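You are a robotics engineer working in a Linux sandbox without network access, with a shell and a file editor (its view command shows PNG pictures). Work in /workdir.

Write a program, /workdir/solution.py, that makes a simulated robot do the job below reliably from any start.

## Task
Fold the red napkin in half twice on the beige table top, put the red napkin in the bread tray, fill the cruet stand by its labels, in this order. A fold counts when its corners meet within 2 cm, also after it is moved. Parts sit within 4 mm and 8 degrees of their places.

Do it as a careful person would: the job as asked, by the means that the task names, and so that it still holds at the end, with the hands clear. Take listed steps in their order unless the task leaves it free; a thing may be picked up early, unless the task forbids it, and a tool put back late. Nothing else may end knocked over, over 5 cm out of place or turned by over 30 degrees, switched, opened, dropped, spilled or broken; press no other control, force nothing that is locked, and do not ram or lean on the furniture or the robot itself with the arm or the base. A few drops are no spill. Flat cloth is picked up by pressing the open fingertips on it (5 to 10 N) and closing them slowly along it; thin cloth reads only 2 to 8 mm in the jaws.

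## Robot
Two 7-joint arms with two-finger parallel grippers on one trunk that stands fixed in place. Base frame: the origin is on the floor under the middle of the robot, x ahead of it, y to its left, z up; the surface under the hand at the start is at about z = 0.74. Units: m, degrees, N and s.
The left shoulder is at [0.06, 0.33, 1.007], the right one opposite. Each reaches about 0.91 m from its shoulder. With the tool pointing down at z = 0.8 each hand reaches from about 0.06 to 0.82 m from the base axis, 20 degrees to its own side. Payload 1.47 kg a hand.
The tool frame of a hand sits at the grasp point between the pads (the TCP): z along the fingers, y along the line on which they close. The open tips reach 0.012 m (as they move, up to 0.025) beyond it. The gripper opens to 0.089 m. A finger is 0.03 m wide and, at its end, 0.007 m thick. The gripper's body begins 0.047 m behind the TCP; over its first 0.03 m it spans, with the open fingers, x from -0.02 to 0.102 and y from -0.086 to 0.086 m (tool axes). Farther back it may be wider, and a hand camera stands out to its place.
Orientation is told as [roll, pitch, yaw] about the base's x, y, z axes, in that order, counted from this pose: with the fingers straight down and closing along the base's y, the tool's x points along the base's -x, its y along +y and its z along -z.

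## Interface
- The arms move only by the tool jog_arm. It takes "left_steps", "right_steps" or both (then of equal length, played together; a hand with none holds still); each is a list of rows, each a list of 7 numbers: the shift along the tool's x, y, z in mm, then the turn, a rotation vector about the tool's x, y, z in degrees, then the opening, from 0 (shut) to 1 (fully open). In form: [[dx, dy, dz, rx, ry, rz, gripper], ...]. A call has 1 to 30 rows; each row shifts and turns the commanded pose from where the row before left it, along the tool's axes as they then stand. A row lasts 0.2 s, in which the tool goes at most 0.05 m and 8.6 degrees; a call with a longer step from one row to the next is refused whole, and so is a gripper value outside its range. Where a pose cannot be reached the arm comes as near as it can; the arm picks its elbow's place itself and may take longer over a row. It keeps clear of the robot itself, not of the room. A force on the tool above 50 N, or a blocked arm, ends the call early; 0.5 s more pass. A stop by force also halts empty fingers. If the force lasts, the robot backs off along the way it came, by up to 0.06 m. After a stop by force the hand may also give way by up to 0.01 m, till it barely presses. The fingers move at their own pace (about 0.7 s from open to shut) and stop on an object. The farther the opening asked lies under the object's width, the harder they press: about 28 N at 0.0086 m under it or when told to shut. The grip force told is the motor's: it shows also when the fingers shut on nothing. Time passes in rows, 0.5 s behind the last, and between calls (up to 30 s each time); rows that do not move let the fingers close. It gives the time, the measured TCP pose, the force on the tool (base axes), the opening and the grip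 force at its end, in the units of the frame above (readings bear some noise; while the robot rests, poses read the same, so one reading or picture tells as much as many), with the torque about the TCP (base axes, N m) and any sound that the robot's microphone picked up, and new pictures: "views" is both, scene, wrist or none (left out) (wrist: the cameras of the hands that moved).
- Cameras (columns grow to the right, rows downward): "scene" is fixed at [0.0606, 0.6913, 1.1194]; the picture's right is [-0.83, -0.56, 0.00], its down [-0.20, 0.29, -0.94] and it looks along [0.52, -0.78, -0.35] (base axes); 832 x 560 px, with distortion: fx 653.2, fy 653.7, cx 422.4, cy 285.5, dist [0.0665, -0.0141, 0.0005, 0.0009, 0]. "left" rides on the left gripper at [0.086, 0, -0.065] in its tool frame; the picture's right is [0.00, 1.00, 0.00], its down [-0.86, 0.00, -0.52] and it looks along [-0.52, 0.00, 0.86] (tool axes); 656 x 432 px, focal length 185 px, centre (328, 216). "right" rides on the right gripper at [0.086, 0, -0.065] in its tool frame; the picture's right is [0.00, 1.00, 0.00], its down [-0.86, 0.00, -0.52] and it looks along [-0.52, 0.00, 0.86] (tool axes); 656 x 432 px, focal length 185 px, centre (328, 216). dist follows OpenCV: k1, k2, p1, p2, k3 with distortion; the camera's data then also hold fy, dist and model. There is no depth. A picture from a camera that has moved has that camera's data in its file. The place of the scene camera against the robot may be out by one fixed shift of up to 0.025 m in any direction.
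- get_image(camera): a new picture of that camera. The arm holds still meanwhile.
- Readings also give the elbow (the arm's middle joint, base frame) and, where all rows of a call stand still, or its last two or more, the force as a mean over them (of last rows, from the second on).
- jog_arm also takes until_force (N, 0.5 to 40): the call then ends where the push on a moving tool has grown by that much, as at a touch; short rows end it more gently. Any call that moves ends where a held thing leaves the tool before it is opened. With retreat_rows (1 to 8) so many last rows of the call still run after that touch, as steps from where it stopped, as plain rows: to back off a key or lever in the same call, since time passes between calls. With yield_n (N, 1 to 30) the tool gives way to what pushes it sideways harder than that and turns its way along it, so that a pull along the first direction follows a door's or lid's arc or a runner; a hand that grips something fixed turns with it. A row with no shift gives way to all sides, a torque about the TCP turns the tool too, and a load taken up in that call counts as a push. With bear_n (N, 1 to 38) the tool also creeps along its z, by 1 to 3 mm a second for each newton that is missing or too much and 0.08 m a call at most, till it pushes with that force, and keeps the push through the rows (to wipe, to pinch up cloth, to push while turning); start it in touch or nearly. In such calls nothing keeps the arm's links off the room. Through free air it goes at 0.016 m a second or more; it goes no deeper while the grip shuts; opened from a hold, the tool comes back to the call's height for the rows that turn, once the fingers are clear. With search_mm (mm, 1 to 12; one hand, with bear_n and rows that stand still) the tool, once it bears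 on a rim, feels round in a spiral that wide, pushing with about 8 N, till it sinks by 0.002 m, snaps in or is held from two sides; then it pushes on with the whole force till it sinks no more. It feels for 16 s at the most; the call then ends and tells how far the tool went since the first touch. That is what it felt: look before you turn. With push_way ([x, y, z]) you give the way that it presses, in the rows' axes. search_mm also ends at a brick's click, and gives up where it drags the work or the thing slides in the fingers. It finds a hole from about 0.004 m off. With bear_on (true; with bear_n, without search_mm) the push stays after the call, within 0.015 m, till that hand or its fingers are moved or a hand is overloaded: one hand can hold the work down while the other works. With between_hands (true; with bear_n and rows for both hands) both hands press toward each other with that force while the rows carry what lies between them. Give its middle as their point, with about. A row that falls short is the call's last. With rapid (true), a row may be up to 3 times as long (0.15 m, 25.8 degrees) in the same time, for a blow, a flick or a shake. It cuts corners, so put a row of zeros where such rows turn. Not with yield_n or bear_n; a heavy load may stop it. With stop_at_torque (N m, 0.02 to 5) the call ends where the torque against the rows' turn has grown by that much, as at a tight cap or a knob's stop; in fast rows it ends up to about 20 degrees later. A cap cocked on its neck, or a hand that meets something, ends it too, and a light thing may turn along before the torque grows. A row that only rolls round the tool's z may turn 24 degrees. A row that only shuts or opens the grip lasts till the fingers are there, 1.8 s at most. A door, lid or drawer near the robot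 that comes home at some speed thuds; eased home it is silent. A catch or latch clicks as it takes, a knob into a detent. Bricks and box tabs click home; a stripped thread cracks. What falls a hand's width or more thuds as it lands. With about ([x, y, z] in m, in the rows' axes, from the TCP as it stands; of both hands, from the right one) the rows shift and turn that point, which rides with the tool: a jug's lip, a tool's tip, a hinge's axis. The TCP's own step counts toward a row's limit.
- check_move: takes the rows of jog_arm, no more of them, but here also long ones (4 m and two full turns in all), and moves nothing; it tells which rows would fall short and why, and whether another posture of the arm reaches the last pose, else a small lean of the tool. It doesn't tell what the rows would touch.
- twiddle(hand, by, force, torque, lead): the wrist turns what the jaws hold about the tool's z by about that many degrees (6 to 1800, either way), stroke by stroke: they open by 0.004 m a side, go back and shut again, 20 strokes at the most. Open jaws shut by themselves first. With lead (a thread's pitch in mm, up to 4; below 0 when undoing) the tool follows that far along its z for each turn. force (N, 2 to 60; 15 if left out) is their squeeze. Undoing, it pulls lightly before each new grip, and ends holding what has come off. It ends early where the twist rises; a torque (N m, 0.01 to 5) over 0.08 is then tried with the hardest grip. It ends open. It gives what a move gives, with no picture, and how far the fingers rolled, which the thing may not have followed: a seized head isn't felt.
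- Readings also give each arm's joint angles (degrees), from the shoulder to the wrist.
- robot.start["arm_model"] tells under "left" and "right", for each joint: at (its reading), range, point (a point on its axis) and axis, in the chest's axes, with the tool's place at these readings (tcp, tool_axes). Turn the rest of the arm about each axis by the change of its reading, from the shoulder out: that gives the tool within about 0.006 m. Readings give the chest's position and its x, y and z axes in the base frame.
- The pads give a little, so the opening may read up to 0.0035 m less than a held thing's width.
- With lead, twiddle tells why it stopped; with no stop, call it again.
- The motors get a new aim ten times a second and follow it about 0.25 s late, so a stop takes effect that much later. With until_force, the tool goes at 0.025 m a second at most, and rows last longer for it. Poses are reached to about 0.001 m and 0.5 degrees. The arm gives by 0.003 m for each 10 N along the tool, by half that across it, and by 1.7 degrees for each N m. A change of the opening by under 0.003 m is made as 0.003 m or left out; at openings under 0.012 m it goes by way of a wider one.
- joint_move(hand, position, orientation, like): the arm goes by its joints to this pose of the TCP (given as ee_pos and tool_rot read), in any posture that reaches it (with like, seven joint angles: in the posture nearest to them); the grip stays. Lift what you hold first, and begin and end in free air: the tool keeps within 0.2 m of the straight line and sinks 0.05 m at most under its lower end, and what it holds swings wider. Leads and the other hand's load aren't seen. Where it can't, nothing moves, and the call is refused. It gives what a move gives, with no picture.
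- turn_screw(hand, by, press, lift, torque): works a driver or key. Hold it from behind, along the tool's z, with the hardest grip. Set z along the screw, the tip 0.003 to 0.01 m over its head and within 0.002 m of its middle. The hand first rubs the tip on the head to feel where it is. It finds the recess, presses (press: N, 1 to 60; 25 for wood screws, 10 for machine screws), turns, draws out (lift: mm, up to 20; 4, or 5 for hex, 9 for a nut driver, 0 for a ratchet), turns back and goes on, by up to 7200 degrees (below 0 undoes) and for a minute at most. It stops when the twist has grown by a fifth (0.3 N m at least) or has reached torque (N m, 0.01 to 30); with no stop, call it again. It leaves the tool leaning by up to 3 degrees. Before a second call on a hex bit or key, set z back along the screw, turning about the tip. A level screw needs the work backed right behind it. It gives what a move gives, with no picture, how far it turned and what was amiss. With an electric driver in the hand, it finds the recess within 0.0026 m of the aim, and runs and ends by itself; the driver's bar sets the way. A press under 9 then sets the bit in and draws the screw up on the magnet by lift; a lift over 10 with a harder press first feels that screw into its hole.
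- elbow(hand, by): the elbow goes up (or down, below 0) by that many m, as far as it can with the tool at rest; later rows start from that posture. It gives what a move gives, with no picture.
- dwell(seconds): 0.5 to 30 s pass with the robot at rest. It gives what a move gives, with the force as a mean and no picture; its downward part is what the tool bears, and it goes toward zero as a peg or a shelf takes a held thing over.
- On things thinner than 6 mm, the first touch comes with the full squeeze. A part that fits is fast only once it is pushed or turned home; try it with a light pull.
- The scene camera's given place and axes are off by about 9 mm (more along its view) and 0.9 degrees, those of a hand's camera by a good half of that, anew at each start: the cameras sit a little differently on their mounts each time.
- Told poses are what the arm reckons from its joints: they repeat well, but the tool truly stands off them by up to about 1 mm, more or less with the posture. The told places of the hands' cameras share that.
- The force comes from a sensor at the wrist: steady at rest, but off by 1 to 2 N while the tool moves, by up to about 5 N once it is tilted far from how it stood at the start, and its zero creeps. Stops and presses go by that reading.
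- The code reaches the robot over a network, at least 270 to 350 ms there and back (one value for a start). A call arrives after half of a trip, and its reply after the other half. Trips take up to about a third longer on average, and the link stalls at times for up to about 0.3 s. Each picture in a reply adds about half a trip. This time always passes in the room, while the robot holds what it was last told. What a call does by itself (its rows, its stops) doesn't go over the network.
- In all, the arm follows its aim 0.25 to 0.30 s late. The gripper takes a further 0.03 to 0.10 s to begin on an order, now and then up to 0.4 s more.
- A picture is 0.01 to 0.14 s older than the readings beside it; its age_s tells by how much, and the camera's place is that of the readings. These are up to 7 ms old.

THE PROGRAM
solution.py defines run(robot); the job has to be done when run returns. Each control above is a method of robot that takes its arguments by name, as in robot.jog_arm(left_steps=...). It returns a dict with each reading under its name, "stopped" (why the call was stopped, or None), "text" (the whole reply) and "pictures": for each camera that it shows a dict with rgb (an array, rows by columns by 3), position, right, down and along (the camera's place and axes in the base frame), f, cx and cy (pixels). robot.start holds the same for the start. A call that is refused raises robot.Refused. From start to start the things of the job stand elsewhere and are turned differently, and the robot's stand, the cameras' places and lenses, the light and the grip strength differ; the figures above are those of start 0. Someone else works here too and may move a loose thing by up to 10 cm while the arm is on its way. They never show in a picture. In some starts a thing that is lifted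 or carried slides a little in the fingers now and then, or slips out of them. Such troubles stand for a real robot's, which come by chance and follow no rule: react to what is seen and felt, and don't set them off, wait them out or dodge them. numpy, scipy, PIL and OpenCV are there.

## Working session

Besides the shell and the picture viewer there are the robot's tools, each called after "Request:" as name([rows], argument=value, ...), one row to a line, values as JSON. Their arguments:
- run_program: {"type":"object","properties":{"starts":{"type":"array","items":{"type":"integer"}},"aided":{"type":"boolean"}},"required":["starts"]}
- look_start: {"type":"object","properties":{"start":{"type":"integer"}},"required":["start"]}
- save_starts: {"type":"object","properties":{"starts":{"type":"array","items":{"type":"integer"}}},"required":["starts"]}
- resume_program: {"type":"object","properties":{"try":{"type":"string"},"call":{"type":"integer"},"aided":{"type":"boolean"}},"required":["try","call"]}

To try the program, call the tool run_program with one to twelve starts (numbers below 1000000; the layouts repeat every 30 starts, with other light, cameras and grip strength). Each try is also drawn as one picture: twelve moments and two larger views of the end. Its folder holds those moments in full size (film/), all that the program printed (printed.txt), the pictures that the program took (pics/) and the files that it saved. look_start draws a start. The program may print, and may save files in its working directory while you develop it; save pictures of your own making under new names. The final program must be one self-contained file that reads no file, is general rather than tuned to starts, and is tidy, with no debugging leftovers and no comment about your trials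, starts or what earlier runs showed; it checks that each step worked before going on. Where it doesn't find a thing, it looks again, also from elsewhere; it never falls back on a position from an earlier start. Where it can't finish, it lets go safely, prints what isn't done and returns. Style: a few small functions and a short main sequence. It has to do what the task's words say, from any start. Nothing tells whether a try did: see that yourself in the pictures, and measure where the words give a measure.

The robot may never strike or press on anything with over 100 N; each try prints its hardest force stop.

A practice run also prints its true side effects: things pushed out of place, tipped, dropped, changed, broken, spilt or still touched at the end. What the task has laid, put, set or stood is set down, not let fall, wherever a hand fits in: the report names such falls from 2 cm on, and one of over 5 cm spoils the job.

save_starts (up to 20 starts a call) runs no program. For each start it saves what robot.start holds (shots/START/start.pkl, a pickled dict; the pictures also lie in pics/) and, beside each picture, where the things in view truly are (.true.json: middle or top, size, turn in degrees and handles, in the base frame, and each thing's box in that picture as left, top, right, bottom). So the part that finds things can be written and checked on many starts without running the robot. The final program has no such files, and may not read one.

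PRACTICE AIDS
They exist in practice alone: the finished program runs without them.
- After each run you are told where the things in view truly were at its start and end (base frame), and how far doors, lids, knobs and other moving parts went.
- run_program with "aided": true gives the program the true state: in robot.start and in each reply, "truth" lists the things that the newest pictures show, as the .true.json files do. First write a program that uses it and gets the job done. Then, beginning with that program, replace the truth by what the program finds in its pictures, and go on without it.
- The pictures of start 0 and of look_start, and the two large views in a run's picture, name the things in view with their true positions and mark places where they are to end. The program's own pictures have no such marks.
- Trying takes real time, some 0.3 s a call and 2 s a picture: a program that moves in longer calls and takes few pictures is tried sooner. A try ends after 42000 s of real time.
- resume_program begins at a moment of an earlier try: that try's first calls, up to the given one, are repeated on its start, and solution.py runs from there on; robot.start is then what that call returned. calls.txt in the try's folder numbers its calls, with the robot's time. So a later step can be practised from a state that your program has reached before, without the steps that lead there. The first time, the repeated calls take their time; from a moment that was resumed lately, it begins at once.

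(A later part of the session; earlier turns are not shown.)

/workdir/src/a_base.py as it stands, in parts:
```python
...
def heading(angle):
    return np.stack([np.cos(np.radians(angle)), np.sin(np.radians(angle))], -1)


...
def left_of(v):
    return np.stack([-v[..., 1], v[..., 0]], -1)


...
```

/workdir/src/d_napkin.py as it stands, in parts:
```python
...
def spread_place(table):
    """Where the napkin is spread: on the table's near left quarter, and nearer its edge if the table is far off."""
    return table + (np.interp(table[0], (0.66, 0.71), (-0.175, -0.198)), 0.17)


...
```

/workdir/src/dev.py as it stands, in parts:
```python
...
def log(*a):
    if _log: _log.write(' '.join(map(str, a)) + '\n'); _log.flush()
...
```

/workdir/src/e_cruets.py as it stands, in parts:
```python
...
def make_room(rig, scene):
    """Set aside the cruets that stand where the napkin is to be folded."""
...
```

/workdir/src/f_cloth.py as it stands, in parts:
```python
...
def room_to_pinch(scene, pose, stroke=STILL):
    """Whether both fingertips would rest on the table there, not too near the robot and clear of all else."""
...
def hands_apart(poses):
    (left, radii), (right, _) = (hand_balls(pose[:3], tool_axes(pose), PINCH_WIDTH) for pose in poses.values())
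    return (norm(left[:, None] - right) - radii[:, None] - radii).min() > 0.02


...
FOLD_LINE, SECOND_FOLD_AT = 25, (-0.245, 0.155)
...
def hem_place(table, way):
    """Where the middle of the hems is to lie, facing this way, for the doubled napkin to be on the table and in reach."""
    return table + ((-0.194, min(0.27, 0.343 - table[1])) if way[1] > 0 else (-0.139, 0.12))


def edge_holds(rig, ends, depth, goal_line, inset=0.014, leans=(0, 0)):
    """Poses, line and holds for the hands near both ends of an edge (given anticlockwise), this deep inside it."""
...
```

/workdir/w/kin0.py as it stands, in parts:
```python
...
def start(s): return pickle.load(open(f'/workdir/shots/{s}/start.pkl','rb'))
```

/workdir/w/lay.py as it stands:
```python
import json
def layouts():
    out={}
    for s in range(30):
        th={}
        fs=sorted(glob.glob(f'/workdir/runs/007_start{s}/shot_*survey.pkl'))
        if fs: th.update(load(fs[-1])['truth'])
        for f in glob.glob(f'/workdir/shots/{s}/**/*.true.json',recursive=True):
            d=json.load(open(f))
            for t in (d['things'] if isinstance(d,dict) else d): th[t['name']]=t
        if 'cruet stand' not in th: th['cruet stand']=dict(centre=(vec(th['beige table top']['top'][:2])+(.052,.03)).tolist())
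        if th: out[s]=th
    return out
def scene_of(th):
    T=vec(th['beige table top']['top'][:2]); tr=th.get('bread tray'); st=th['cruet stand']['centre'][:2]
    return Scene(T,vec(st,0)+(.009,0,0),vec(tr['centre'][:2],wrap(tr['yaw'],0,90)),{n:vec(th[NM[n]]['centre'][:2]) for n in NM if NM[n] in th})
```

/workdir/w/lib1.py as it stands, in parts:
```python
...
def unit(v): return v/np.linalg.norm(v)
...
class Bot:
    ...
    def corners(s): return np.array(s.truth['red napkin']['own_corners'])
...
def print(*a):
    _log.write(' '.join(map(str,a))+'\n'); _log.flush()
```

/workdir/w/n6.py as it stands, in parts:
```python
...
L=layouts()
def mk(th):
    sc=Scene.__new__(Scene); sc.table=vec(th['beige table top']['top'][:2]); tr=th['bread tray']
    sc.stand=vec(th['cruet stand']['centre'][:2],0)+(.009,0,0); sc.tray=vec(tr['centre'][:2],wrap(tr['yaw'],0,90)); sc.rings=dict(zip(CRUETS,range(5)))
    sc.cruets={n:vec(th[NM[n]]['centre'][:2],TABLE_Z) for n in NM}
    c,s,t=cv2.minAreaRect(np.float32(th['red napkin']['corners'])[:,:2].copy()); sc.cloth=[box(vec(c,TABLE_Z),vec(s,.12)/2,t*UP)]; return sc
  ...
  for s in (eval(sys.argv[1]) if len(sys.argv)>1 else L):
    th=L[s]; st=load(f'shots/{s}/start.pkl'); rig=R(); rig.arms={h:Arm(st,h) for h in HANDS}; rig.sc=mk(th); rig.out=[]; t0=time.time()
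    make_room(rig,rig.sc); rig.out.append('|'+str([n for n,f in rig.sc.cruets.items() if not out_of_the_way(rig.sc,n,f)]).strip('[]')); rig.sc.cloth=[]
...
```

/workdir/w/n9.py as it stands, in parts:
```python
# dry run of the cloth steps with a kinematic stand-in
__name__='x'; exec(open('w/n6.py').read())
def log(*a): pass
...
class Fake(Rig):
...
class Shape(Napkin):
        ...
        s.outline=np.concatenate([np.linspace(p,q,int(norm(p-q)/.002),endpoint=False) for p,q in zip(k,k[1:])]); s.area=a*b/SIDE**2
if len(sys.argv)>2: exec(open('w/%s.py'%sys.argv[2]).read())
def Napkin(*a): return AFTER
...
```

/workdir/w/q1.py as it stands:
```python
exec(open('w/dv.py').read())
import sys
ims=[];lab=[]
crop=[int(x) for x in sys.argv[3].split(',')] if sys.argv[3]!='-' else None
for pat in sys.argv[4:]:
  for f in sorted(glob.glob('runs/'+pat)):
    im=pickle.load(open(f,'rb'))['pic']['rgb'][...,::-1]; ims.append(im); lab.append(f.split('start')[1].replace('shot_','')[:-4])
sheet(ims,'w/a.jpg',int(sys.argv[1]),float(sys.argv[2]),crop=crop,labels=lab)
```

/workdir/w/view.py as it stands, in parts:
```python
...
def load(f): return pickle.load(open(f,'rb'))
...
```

```bash
cd /workdir; cat w/n6.py | head -30; cat > w/n10.py <<'EOF'
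__name__='x'; src=open('w/n9.py').read(); exec(src[:src.index('if len(sys.argv)>2')].replace("__name__='x'; ",""))
seen={}
for s in range(30):
    th=L[s]; st=load(f'shots/{s}/start.pkl'); rig=Fake(st); rig.sc=sc=rig.scene=mk(th); rig.out=[]; T=sc.table; sc.spread=spread_place(T)
    make_room(rig,sc); out=[]
    sq=Shape(spread_place(T),.322,.322,0)
    for ends in sq.corners()[[[3,0],[1,2],[0,1]]]:
        poses,line,holds=edge_holds(rig,ends,.024,FOLD_LINE)
        if all(room_to_pinch(sc,p) for p in poses.values()): break
    way=np.sign(heading(line-90)@-left_of(unit(ends[1]-ends[0])))*heading(FOLD_LINE-90)
    half=Shape(hem_place(T,way)-.08*way,.325,.16,FOLD_LINE)
    for nm,ends in zip('NF',half.corners()[[[3,0],[1,2]]]):
        poses,line,holds=edge_holds(rig,ends,.022,115,.017,(-4,4))
        out.append(nm+''.join('%s%d(%d,%d)'%(h[0],room_to_pinch(sc,p),p[4:]@heading(115),p[4:]@heading(25)) for h,p in poses.items())+' ap%d'%hands_apart(poses))
    print(s,T.round(2),'LR'[int(way[1]<0)],*out)
EOF
python3 w/n10.py | sort -k2,3
```

```text
# dry run of startup routes, parking and filling
exec(open('w/dv.py').read()); exec(open('w/lay.py').read())
import sys
L=layouts()
def mk(th):
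    sc=Scene.__new__(Scene); sc.table=vec(th['beige table top']['top'][:2]); tr=th['bread tray']
    sc.stand=vec(th['cruet stand']['centre'][:2],0)+(.009,0,0); sc.tray=vec(tr['centre'][:2],wrap(tr['yaw'],0,90)); sc.rings=dict(zip(CRUETS,range(5)))
    sc.cruets={n:vec(th[NM[n]]['centre'][:2],TABLE_Z) for n in NM}
    c,s,t=cv2.minAreaRect(np.float32(th['red napkin']['corners'])[:,:2].copy()); sc.cloth=[box(vec(c,TABLE_Z),vec(s,.12)/2,t*UP)]; return sc
class R: pass
def survey(rig): return rig.sc
def move_cruet(rig,sc,plan,spot=None):
    tg=sc.slot(plan.name) if spot is None else spot
    way=low_way(rig.arms[plan.hand],sc,plan,sc.cruets[plan.name],tg,(plan.pick_spin,plan.place_spin)); lift=way[:,2]-TABLE_Z-GRIP_HEIGHT-.008
    rig.out.append(f"{plan.name[:3]}{plan.hand[0].upper()}{plan.tilt}:{1000*plan.merit:.0f}h{100*lift.max():.0f}"+('' if spot is None else '>%d,%d'%tuple(100*(spot[:2]-sc.table)))); sc.cruets[plan.name]=tg; return True
if __name__=='__main__':
  for s in (eval(sys.argv[1]) if len(sys.argv)>1 else L):
    th=L[s]; st=load(f'shots/{s}/start.pkl'); rig=R(); rig.arms={h:Arm(st,h) for h in HANDS}; rig.sc=mk(th); rig.out=[]; t0=time.time()
    make_room(rig,rig.sc); rig.out.append('|'+str([n for n,f in rig.sc.cruets.items() if not out_of_the_way(rig.sc,n,f)]).strip('[]')); rig.sc.cloth=[]
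    try: fill_stand(rig)
    except Failed as e: rig.out.append(str(e))
    print(s,rig.sc.table,' '.join(rig.out),round(time.time()-t0))
11 [ 0.61 -0.05] L Nl1(-4,0)r1(4,0) ap1 Fl1(-4,0)r0(4,0) ap1
18 [ 0.61 -0.05] L Nl1(-4,0)r1(4,0) ap1 Fl1(-4,0)r0(4,0) ap1
19 [ 0.61 -0.05] L Nl1(-4,0)r1(4,0) ap1 Fl1(-4,0)r1(4,0) ap1
25 [ 0.61 -0.05] L Nl1(-4,0)r1(4,0) ap1 Fl1(-4,0)r0(4,0) ap1
28 [ 0.61 -0.05] L Nl1(-4,0)r1(4,0) ap1 Fl1(-4,0)r1(4,0) ap1
0 [ 0.66 -0.05] L Nl1(-4,0)r1(4,0) ap1 Fl1(-4,0)r0(5,7) ap1
3 [ 0.66 -0.05] L Nl1(-4,0)r1(4,0) ap1 Fl1(-4,0)r0(5,7) ap1
6 [ 0.66 -0.05] L Nl1(-4,0)r1(4,0) ap1 Fl1(-4,0)r0(5,7) ap1
7 [ 0.66 -0.05] L Nl1(-4,0)r1(4,0) ap1 Fl1(-4,0)r0(5,7) ap1
8 [ 0.66 -0.05] L Nl1(-4,0)r1(4,0) ap1 Fl1(-4,0)r0(5,7) ap1
12 [ 0.71 -0.05] L Nl1(-4,0)r1(4,0) ap1 Fl1(-4,0)r0(8,21) ap1
24 [ 0.71 -0.05] L Nl1(-4,0)r1(4,0) ap1 Fl1(-4,0)r0(8,21) ap1
5 [ 0.71 -0.05] L Nl1(-4,0)r1(4,0) ap1 Fl1(-4,0)r0(8,21) ap1
13 [0.56 0.  ] R Nl0(11,0)r1(4,0) ap1 Fl1(-4,0)r1(4,0) ap1
14 [0.56 0.  ] R Nl0(4,0)r1(4,0) ap1 Fl1(-4,0)r1(4,0) ap1
16 [0.56 0.  ] R Nl0(4,0)r1(4,0) ap1 Fl1(-4,0)r1(4,0) ap1
20 [0.56 0.  ] R Nl0(4,0)r1(4,0) ap1 Fl1(-4,0)r1(4,0) ap1
29 [0.56 0.  ] R Nl0(4,0)r1(4,0) ap1 Fl1(-4,0)r1(4,0) ap1
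23 [0.61 0.  ] R Nl1(-4,0)r1(4,0) ap1 Fl1(-4,0)r1(19,0) ap1
2 [0.61 0.05] R Nl0(4,0)r1(4,0) ap1 Fl1(-4,0)r0(9,13) ap1
1 [0.66 0.  ] L Nl1(-4,0)r1(4,0) ap1 Fl1(-4,0)r0(10,21) ap1
10 [0.66 0.  ] L Nl1(-4,0)r1(4,0) ap1 Fl1(-4,0)r0(10,21) ap1
21 [0.66 0.  ] L Nl1(-4,0)r1(4,0) ap1 Fl1(-4,0)r0(10,21) ap1
26 [0.66 0.  ] L Nl1(-4,0)r1(4,0) ap1 Fl1(-4,0)r0(10,21) ap1
27 [0.66 0.  ] L Nl1(-4,0)r1(4,0) ap1 Fl1(-4,0)r0(10,21) ap1
4 [0.66 0.  ] L Nl1(-4,0)r1(4,0) ap1 Fl1(-4,0)r0(10,21) ap1
9 [0.66 0.  ] L Nl1(-4,0)r1(4,0) ap1 Fl1(-4,0)r0(10,21) ap1
15 [0.66 0.05] L Nl1(-4,0)r1(4,0) ap1 Fl1(-4,0)r0(13,28) ap1
17 [0.71 0.05] L Nl1(-4,0)r1(4,0) ap1 Fl1(-4,0)r0(15,36) ap1
22 [0.71 0.1 ] L Nl1(-4,0)r1(4,0) ap1 Fl1(-4,0)r0(17,42) ap1
```

```bash
cd /workdir; cat > w/i1.py <<'EOF'
import sys,glob,re
for r in sorted(sum((glob.glob('runs/'+p) for p in sys.argv[1:]),[])):
    out=[]
    for l in open(r+'/log.txt'):
        m=re.match(r'ROUND (\S+) call \d+ area ([\d.]+) \[(.*?)\] \[(.*?)\]',l)
        if m:
            a=float(m.group(2)); mis=[round(1000*float(x)) for x in m.group(4).split()]; sl=min(float(x) for x in m.group(3).split())
            if m.group(1)=='0' and out: out.append('|')
            if m.group(1)[0]!='F': out.append(('s' if m.group(1)[-1]=='s' else '')+str(round(100*a))+('(%s)'%','.join(str(x) if x>8 else '' for x in mis) if a>.85 else ''))
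        if l.startswith('targets'): out.append('F')
    print(r[5:8],r[-3:],' '.join(out))
EOF
python3 w/i1.py '032*' '033*'
```

```text
032 690 18 42 71 99(,,,) F | 52 46 48 41 81 94(15,,,) s100(10,,,) 102(16,,15,) s102(,,10,) F
032 691 21 35 35 62 85 93(,,,) s94(,,,) 96(,,,) 101(,,30,) s102(,,34,) 103(,,,24) s101(,,,23) 95(29,,,) s82 98(,22,,35) s99(,9,,28) 99(26,10,18,) s98(24,,29,) 103(,,,24)
032 692 23 33 33 40 83 103(,9,,) F | 34 41 78 102(9,10,,) F
032 693 18 52 98(,,,12) s100(,,,) F | 44 26 46
032 695 29 57 92(15,11,,) s96(9,,,) 103(,,,) F | 33 33 38 35
032 698 21 44 95(13,16,9,) s98(12,,,) 103(,,,) F | 33 67 85(,29,9,18) s86(,23,10,13)
032 701 21 60 100(10,11,,) F F | 97(,9,,) F | 23 46 51 50 31 22 19
032 703 20 55 97(,12,,) 100(,13,,) 101(,,,) F | 30 32 63 69
032 705 21 41 97(,9,,) s98(,,,) F | 50 92(,9,,) 102(,9,,) F | 36 69
032 706 23 56 93(12,23,,) s96(,,,) 88(,,,) 84 88(,,,10) 92(,13,,) s92(,,,) 93(,,,21) 90(,,,18) s91(,,10,23) 91(,10,,) s91(,,,) 97(,,,9) 100(,,,9) F
032 712 21 38 26 77 52 95(,,,) F | 52 94(,13,,) s94(,9,,) 96(,,,9) F | 52 47 52
032 713 19 54 99(,22,,) s99(,,,) F | 25 39 59 46 50
033 722 22 34 66 99(,,,) 100(,9,,) F | 16 33 60 70 88(,,,)
033 723 19 56 98(9,,,) F | 16 22 33 56 76
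033 725 28 55 94(19,,,) s100(,14,,) 104(,,,) F | 51 42 43 94(,9,18,) s95(,,,) 95(,,,) 96(,,26,10) s99(,,28,) 103(,,,) F | 50
033 727 21 48 97(,9,,) 100(,9,,12) F F | 88(,,,) 88(,,,) 89(,,,) 99(,,12,) s100(,,,) F | 22
033 728 21 45 56 77 99(,,,) F | 48 36 52 49 64 96(,14,,) 96(,,,) F
033 729 32 33 37 55 49 64 103(,,,) F | 53 46 57 102(,,,) F | 53 100(,,,)
033 731 21 53 100(9,10,,) F | 50 46 38 82 102(,,,) F | 50 44
033 733 20 28 30 40 60 72 102(,,,) F | 51 47 53 54 81
033 735 20 32 34 34 34 35 35 35 35 35 34 77 103(,,,) F | 19
033 739 22 40 48 24 74 71 76 99(13,,,28) s100(,,,26) 101(,,,29) s100(,,,24) 103(31,,,) s103(27,,,) 103(31,9,,) s103(28,,,) 102(31,,,) s103(27,,,) 102(32,9,,) s103(28,,,) 102(30,,,) s102(27,,,) 103(30,,,)
033 743 20 41 63 63 27 76 92(,20,,15) s95(,13,,10) 98(11,,,12) s99(,,,) F
033 747 16 48 101(,,,) F | 17 26 19 28 29
```

```bash
cd /workdir; for r in 033_start739 032_start691; do grep -h "NAP hang\|^pair\|^ROUND\|SMOOTH" runs/$r/log.txt | tail -17 | sed -e 's/0\.\([0-9]\)/.\1/g' -e 's/  */ /g' | cut -c1-140; echo; done; python3 w/q1.py 4 1 - '033_start739/shot_*_scene_hang*' >/dev/null; ls runs/033_start739/*hang* | wc -l
```

```text
 NAP hang [[.244, -.051, 1.033], [.244, .286, 1.035], [.209, .281, .753], [.233, -.034, .764]] top 1.061 mm [270 284 316 337 419 436]
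ROUND 11 call 187 area 1.02 [.289 .322 .331 .317] [.031 .006 .006 .001] t 489.2 wall 4057
SMOOTH right .031 [ .33 .02 .77 133.86 0. 0. ]
ROUND 11s call 195 area 1.029 [.291 .324 .333 .317] [.027 .006 .005 .001] t 513.9 wall 4146
pair True False [ .56 .24 .77 88.69 0. 0. ] [ .55 -.05 .77 -91.31 0. 0. ]
 NAP hang [[.244, -.049, 1.034], [.244, .286, 1.035], [.223, .285, .751], [.239, -.034, .762]] top 1.059 mm [272 285 320 335 421 438]
ROUND 12 call 206 area 1.022 [.29 .322 .334 .318] [.032 .009 .005 .001] t 539.8 wall 4336
SMOOTH right .032 [ .32 .02 .77 133.5 0. 0. ]
ROUND 12s call 214 area 1.03 [.294 .324 .334 .316] [.028 .005 .005 0. ] t 563.7 wall 4419
pair True False [ .56 .24 .77 87.9 0. 0. ] [ .55 -.05 .77 -92.1 0. 0. ]
 NAP hang [[.248, -.048, 1.044], [.242, .277, 1.041], [.214, .281, .752], [.234, -.035, .763]] top 1.061 mm [282 290 317 325 418 441]
ROUND 13 call 225 area 1.023 [.303 .326 .328 .301] [.03 .005 .006 .001] t 59.6 wall 4609
SMOOTH right .03 [ .33 .02 .77 133.75 0. 0. ]
ROUND 13s call 233 area 1.021 [.291 .326 .328 .317] [.027 .005 .006 0. ] t 615.9 wall 4691
pair True False [ .55 .24 .77 89.13 0. 0. ] [ .55 -.05 .77 -9.87 0. 0. ]
 NAP hang [[.245, -.05, 1.037], [.244, .285, 1.038], [.21, .284, .755], [.238, -.029, .767]] top 1.061 mm [271 285 314 335 415 439]
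ROUND 14 call 244 area 1.03 [.289 .33 .331 .318] [.03 .004 .003 .001] t 641.4 wall 4890

ROUND 9s call 182 area .816 [.295 .332 .299 .217] [.016 .008 .012 .003] t 461.9 wall 3672
pair True False [ .56 .28 .77 12.81 0. 0. ] [ .31 .23 .77 12.81 0. 0. ]
 NAP hang [[.68, .309, .752], [.696, .023, .791], [.666, .005, 1.034], [.672, .298, 1.031]] top 1.064 mm [246 279 289 293 366 415]
ROUND 10 call 193 area .975 [.298 .309 .313 .299] [.003 .022 .003 .035] t 493.0 wall 3948
SMOOTH right .022 [ .6 .06 .77 45.42 0. 0. ]
SMOOTH left .035 [ .4 .28 .77 42.02 0. 0. ]
ROUND 10s call 204 area .99 [.295 .326 .322 .299] [.002 .009 .003 .028] t 523.4 wall 4192
pair True False [ .65 -.01 .77 2.39 0. 0. ] [ .38 -.01 .77 2.39 0. 0. ]
 NAP hang [[.277, .345, .757], [.298, .303, 1.037], [.295, .015, 1.035], [.29, .038, .774]] top 1.058 mm [262 284 288 308 373 432]
ROUND 11 call 216 area .989 [.298 .306 .3 .328] [.026 .01 .018 .001] t 556.6 wall 4650
SMOOTH right .026 [ .37 .07 .77 134.43 0. 0. ]
SMOOTH right .01 [ .61 .05 .77 45.99 0. 0. ]
SMOOTH left .018 [ .58 .29 .77 -42.64 0. 0. ]
ROUND 11s call 232 area .984 [.303 .298 .299 .318] [.024 .002 .029 .003] t 612.4 wall 5085
pair True False [.64 .03 .77 .56 0. 0. ] [.36 .02 .77 .56 0. 0. ]
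 NAP hang [[.308, -.002, .758], [.294, .294, .791], [.294, .322, 1.036], [.307, -.005, 1.036]] top 1.061 mm [247 278 298 327 387 427]
ROUND 12 call 243 area 1.028 [.326 .332 .301 .318] [.003 .001 .008 .024] t 643.0 wall 5501

14
```

```bash
cd /workdir; ls runs/033_start739/*hang* | tail -4 | xargs -n1 basename | tr '\n' ' '; python3 - <<'EOF'
import pickle,glob,cv2,numpy as np
fs=sorted(glob.glob('/workdir/runs/033_start739/shot_*'))
h=[f for f in fs if 'hang' in f][-3:]; l=[f for f in fs if 'right_look1' in f][-4:-1]
ims=[]
for f in h: ims.append(cv2.resize(pickle.load(open(f,'rb'))['pic']['rgb'][100:560,300:832],(600,520)))
row=[]
for f in l: row.append(cv2.resize(pickle.load(open(f,'rb'))['pic']['rgb'][60:320,180:480],(600,520)))
cv2.imwrite('/workdir/w/a.jpg',np.vstack([np.hstack(ims),np.hstack(row)])[...,::-1])
EOF
```

```text
shot_181_scene_hang.pkl shot_200_scene_hang.pkl shot_219_scene_hang.pkl shot_238_scene_hang.pkl 
```

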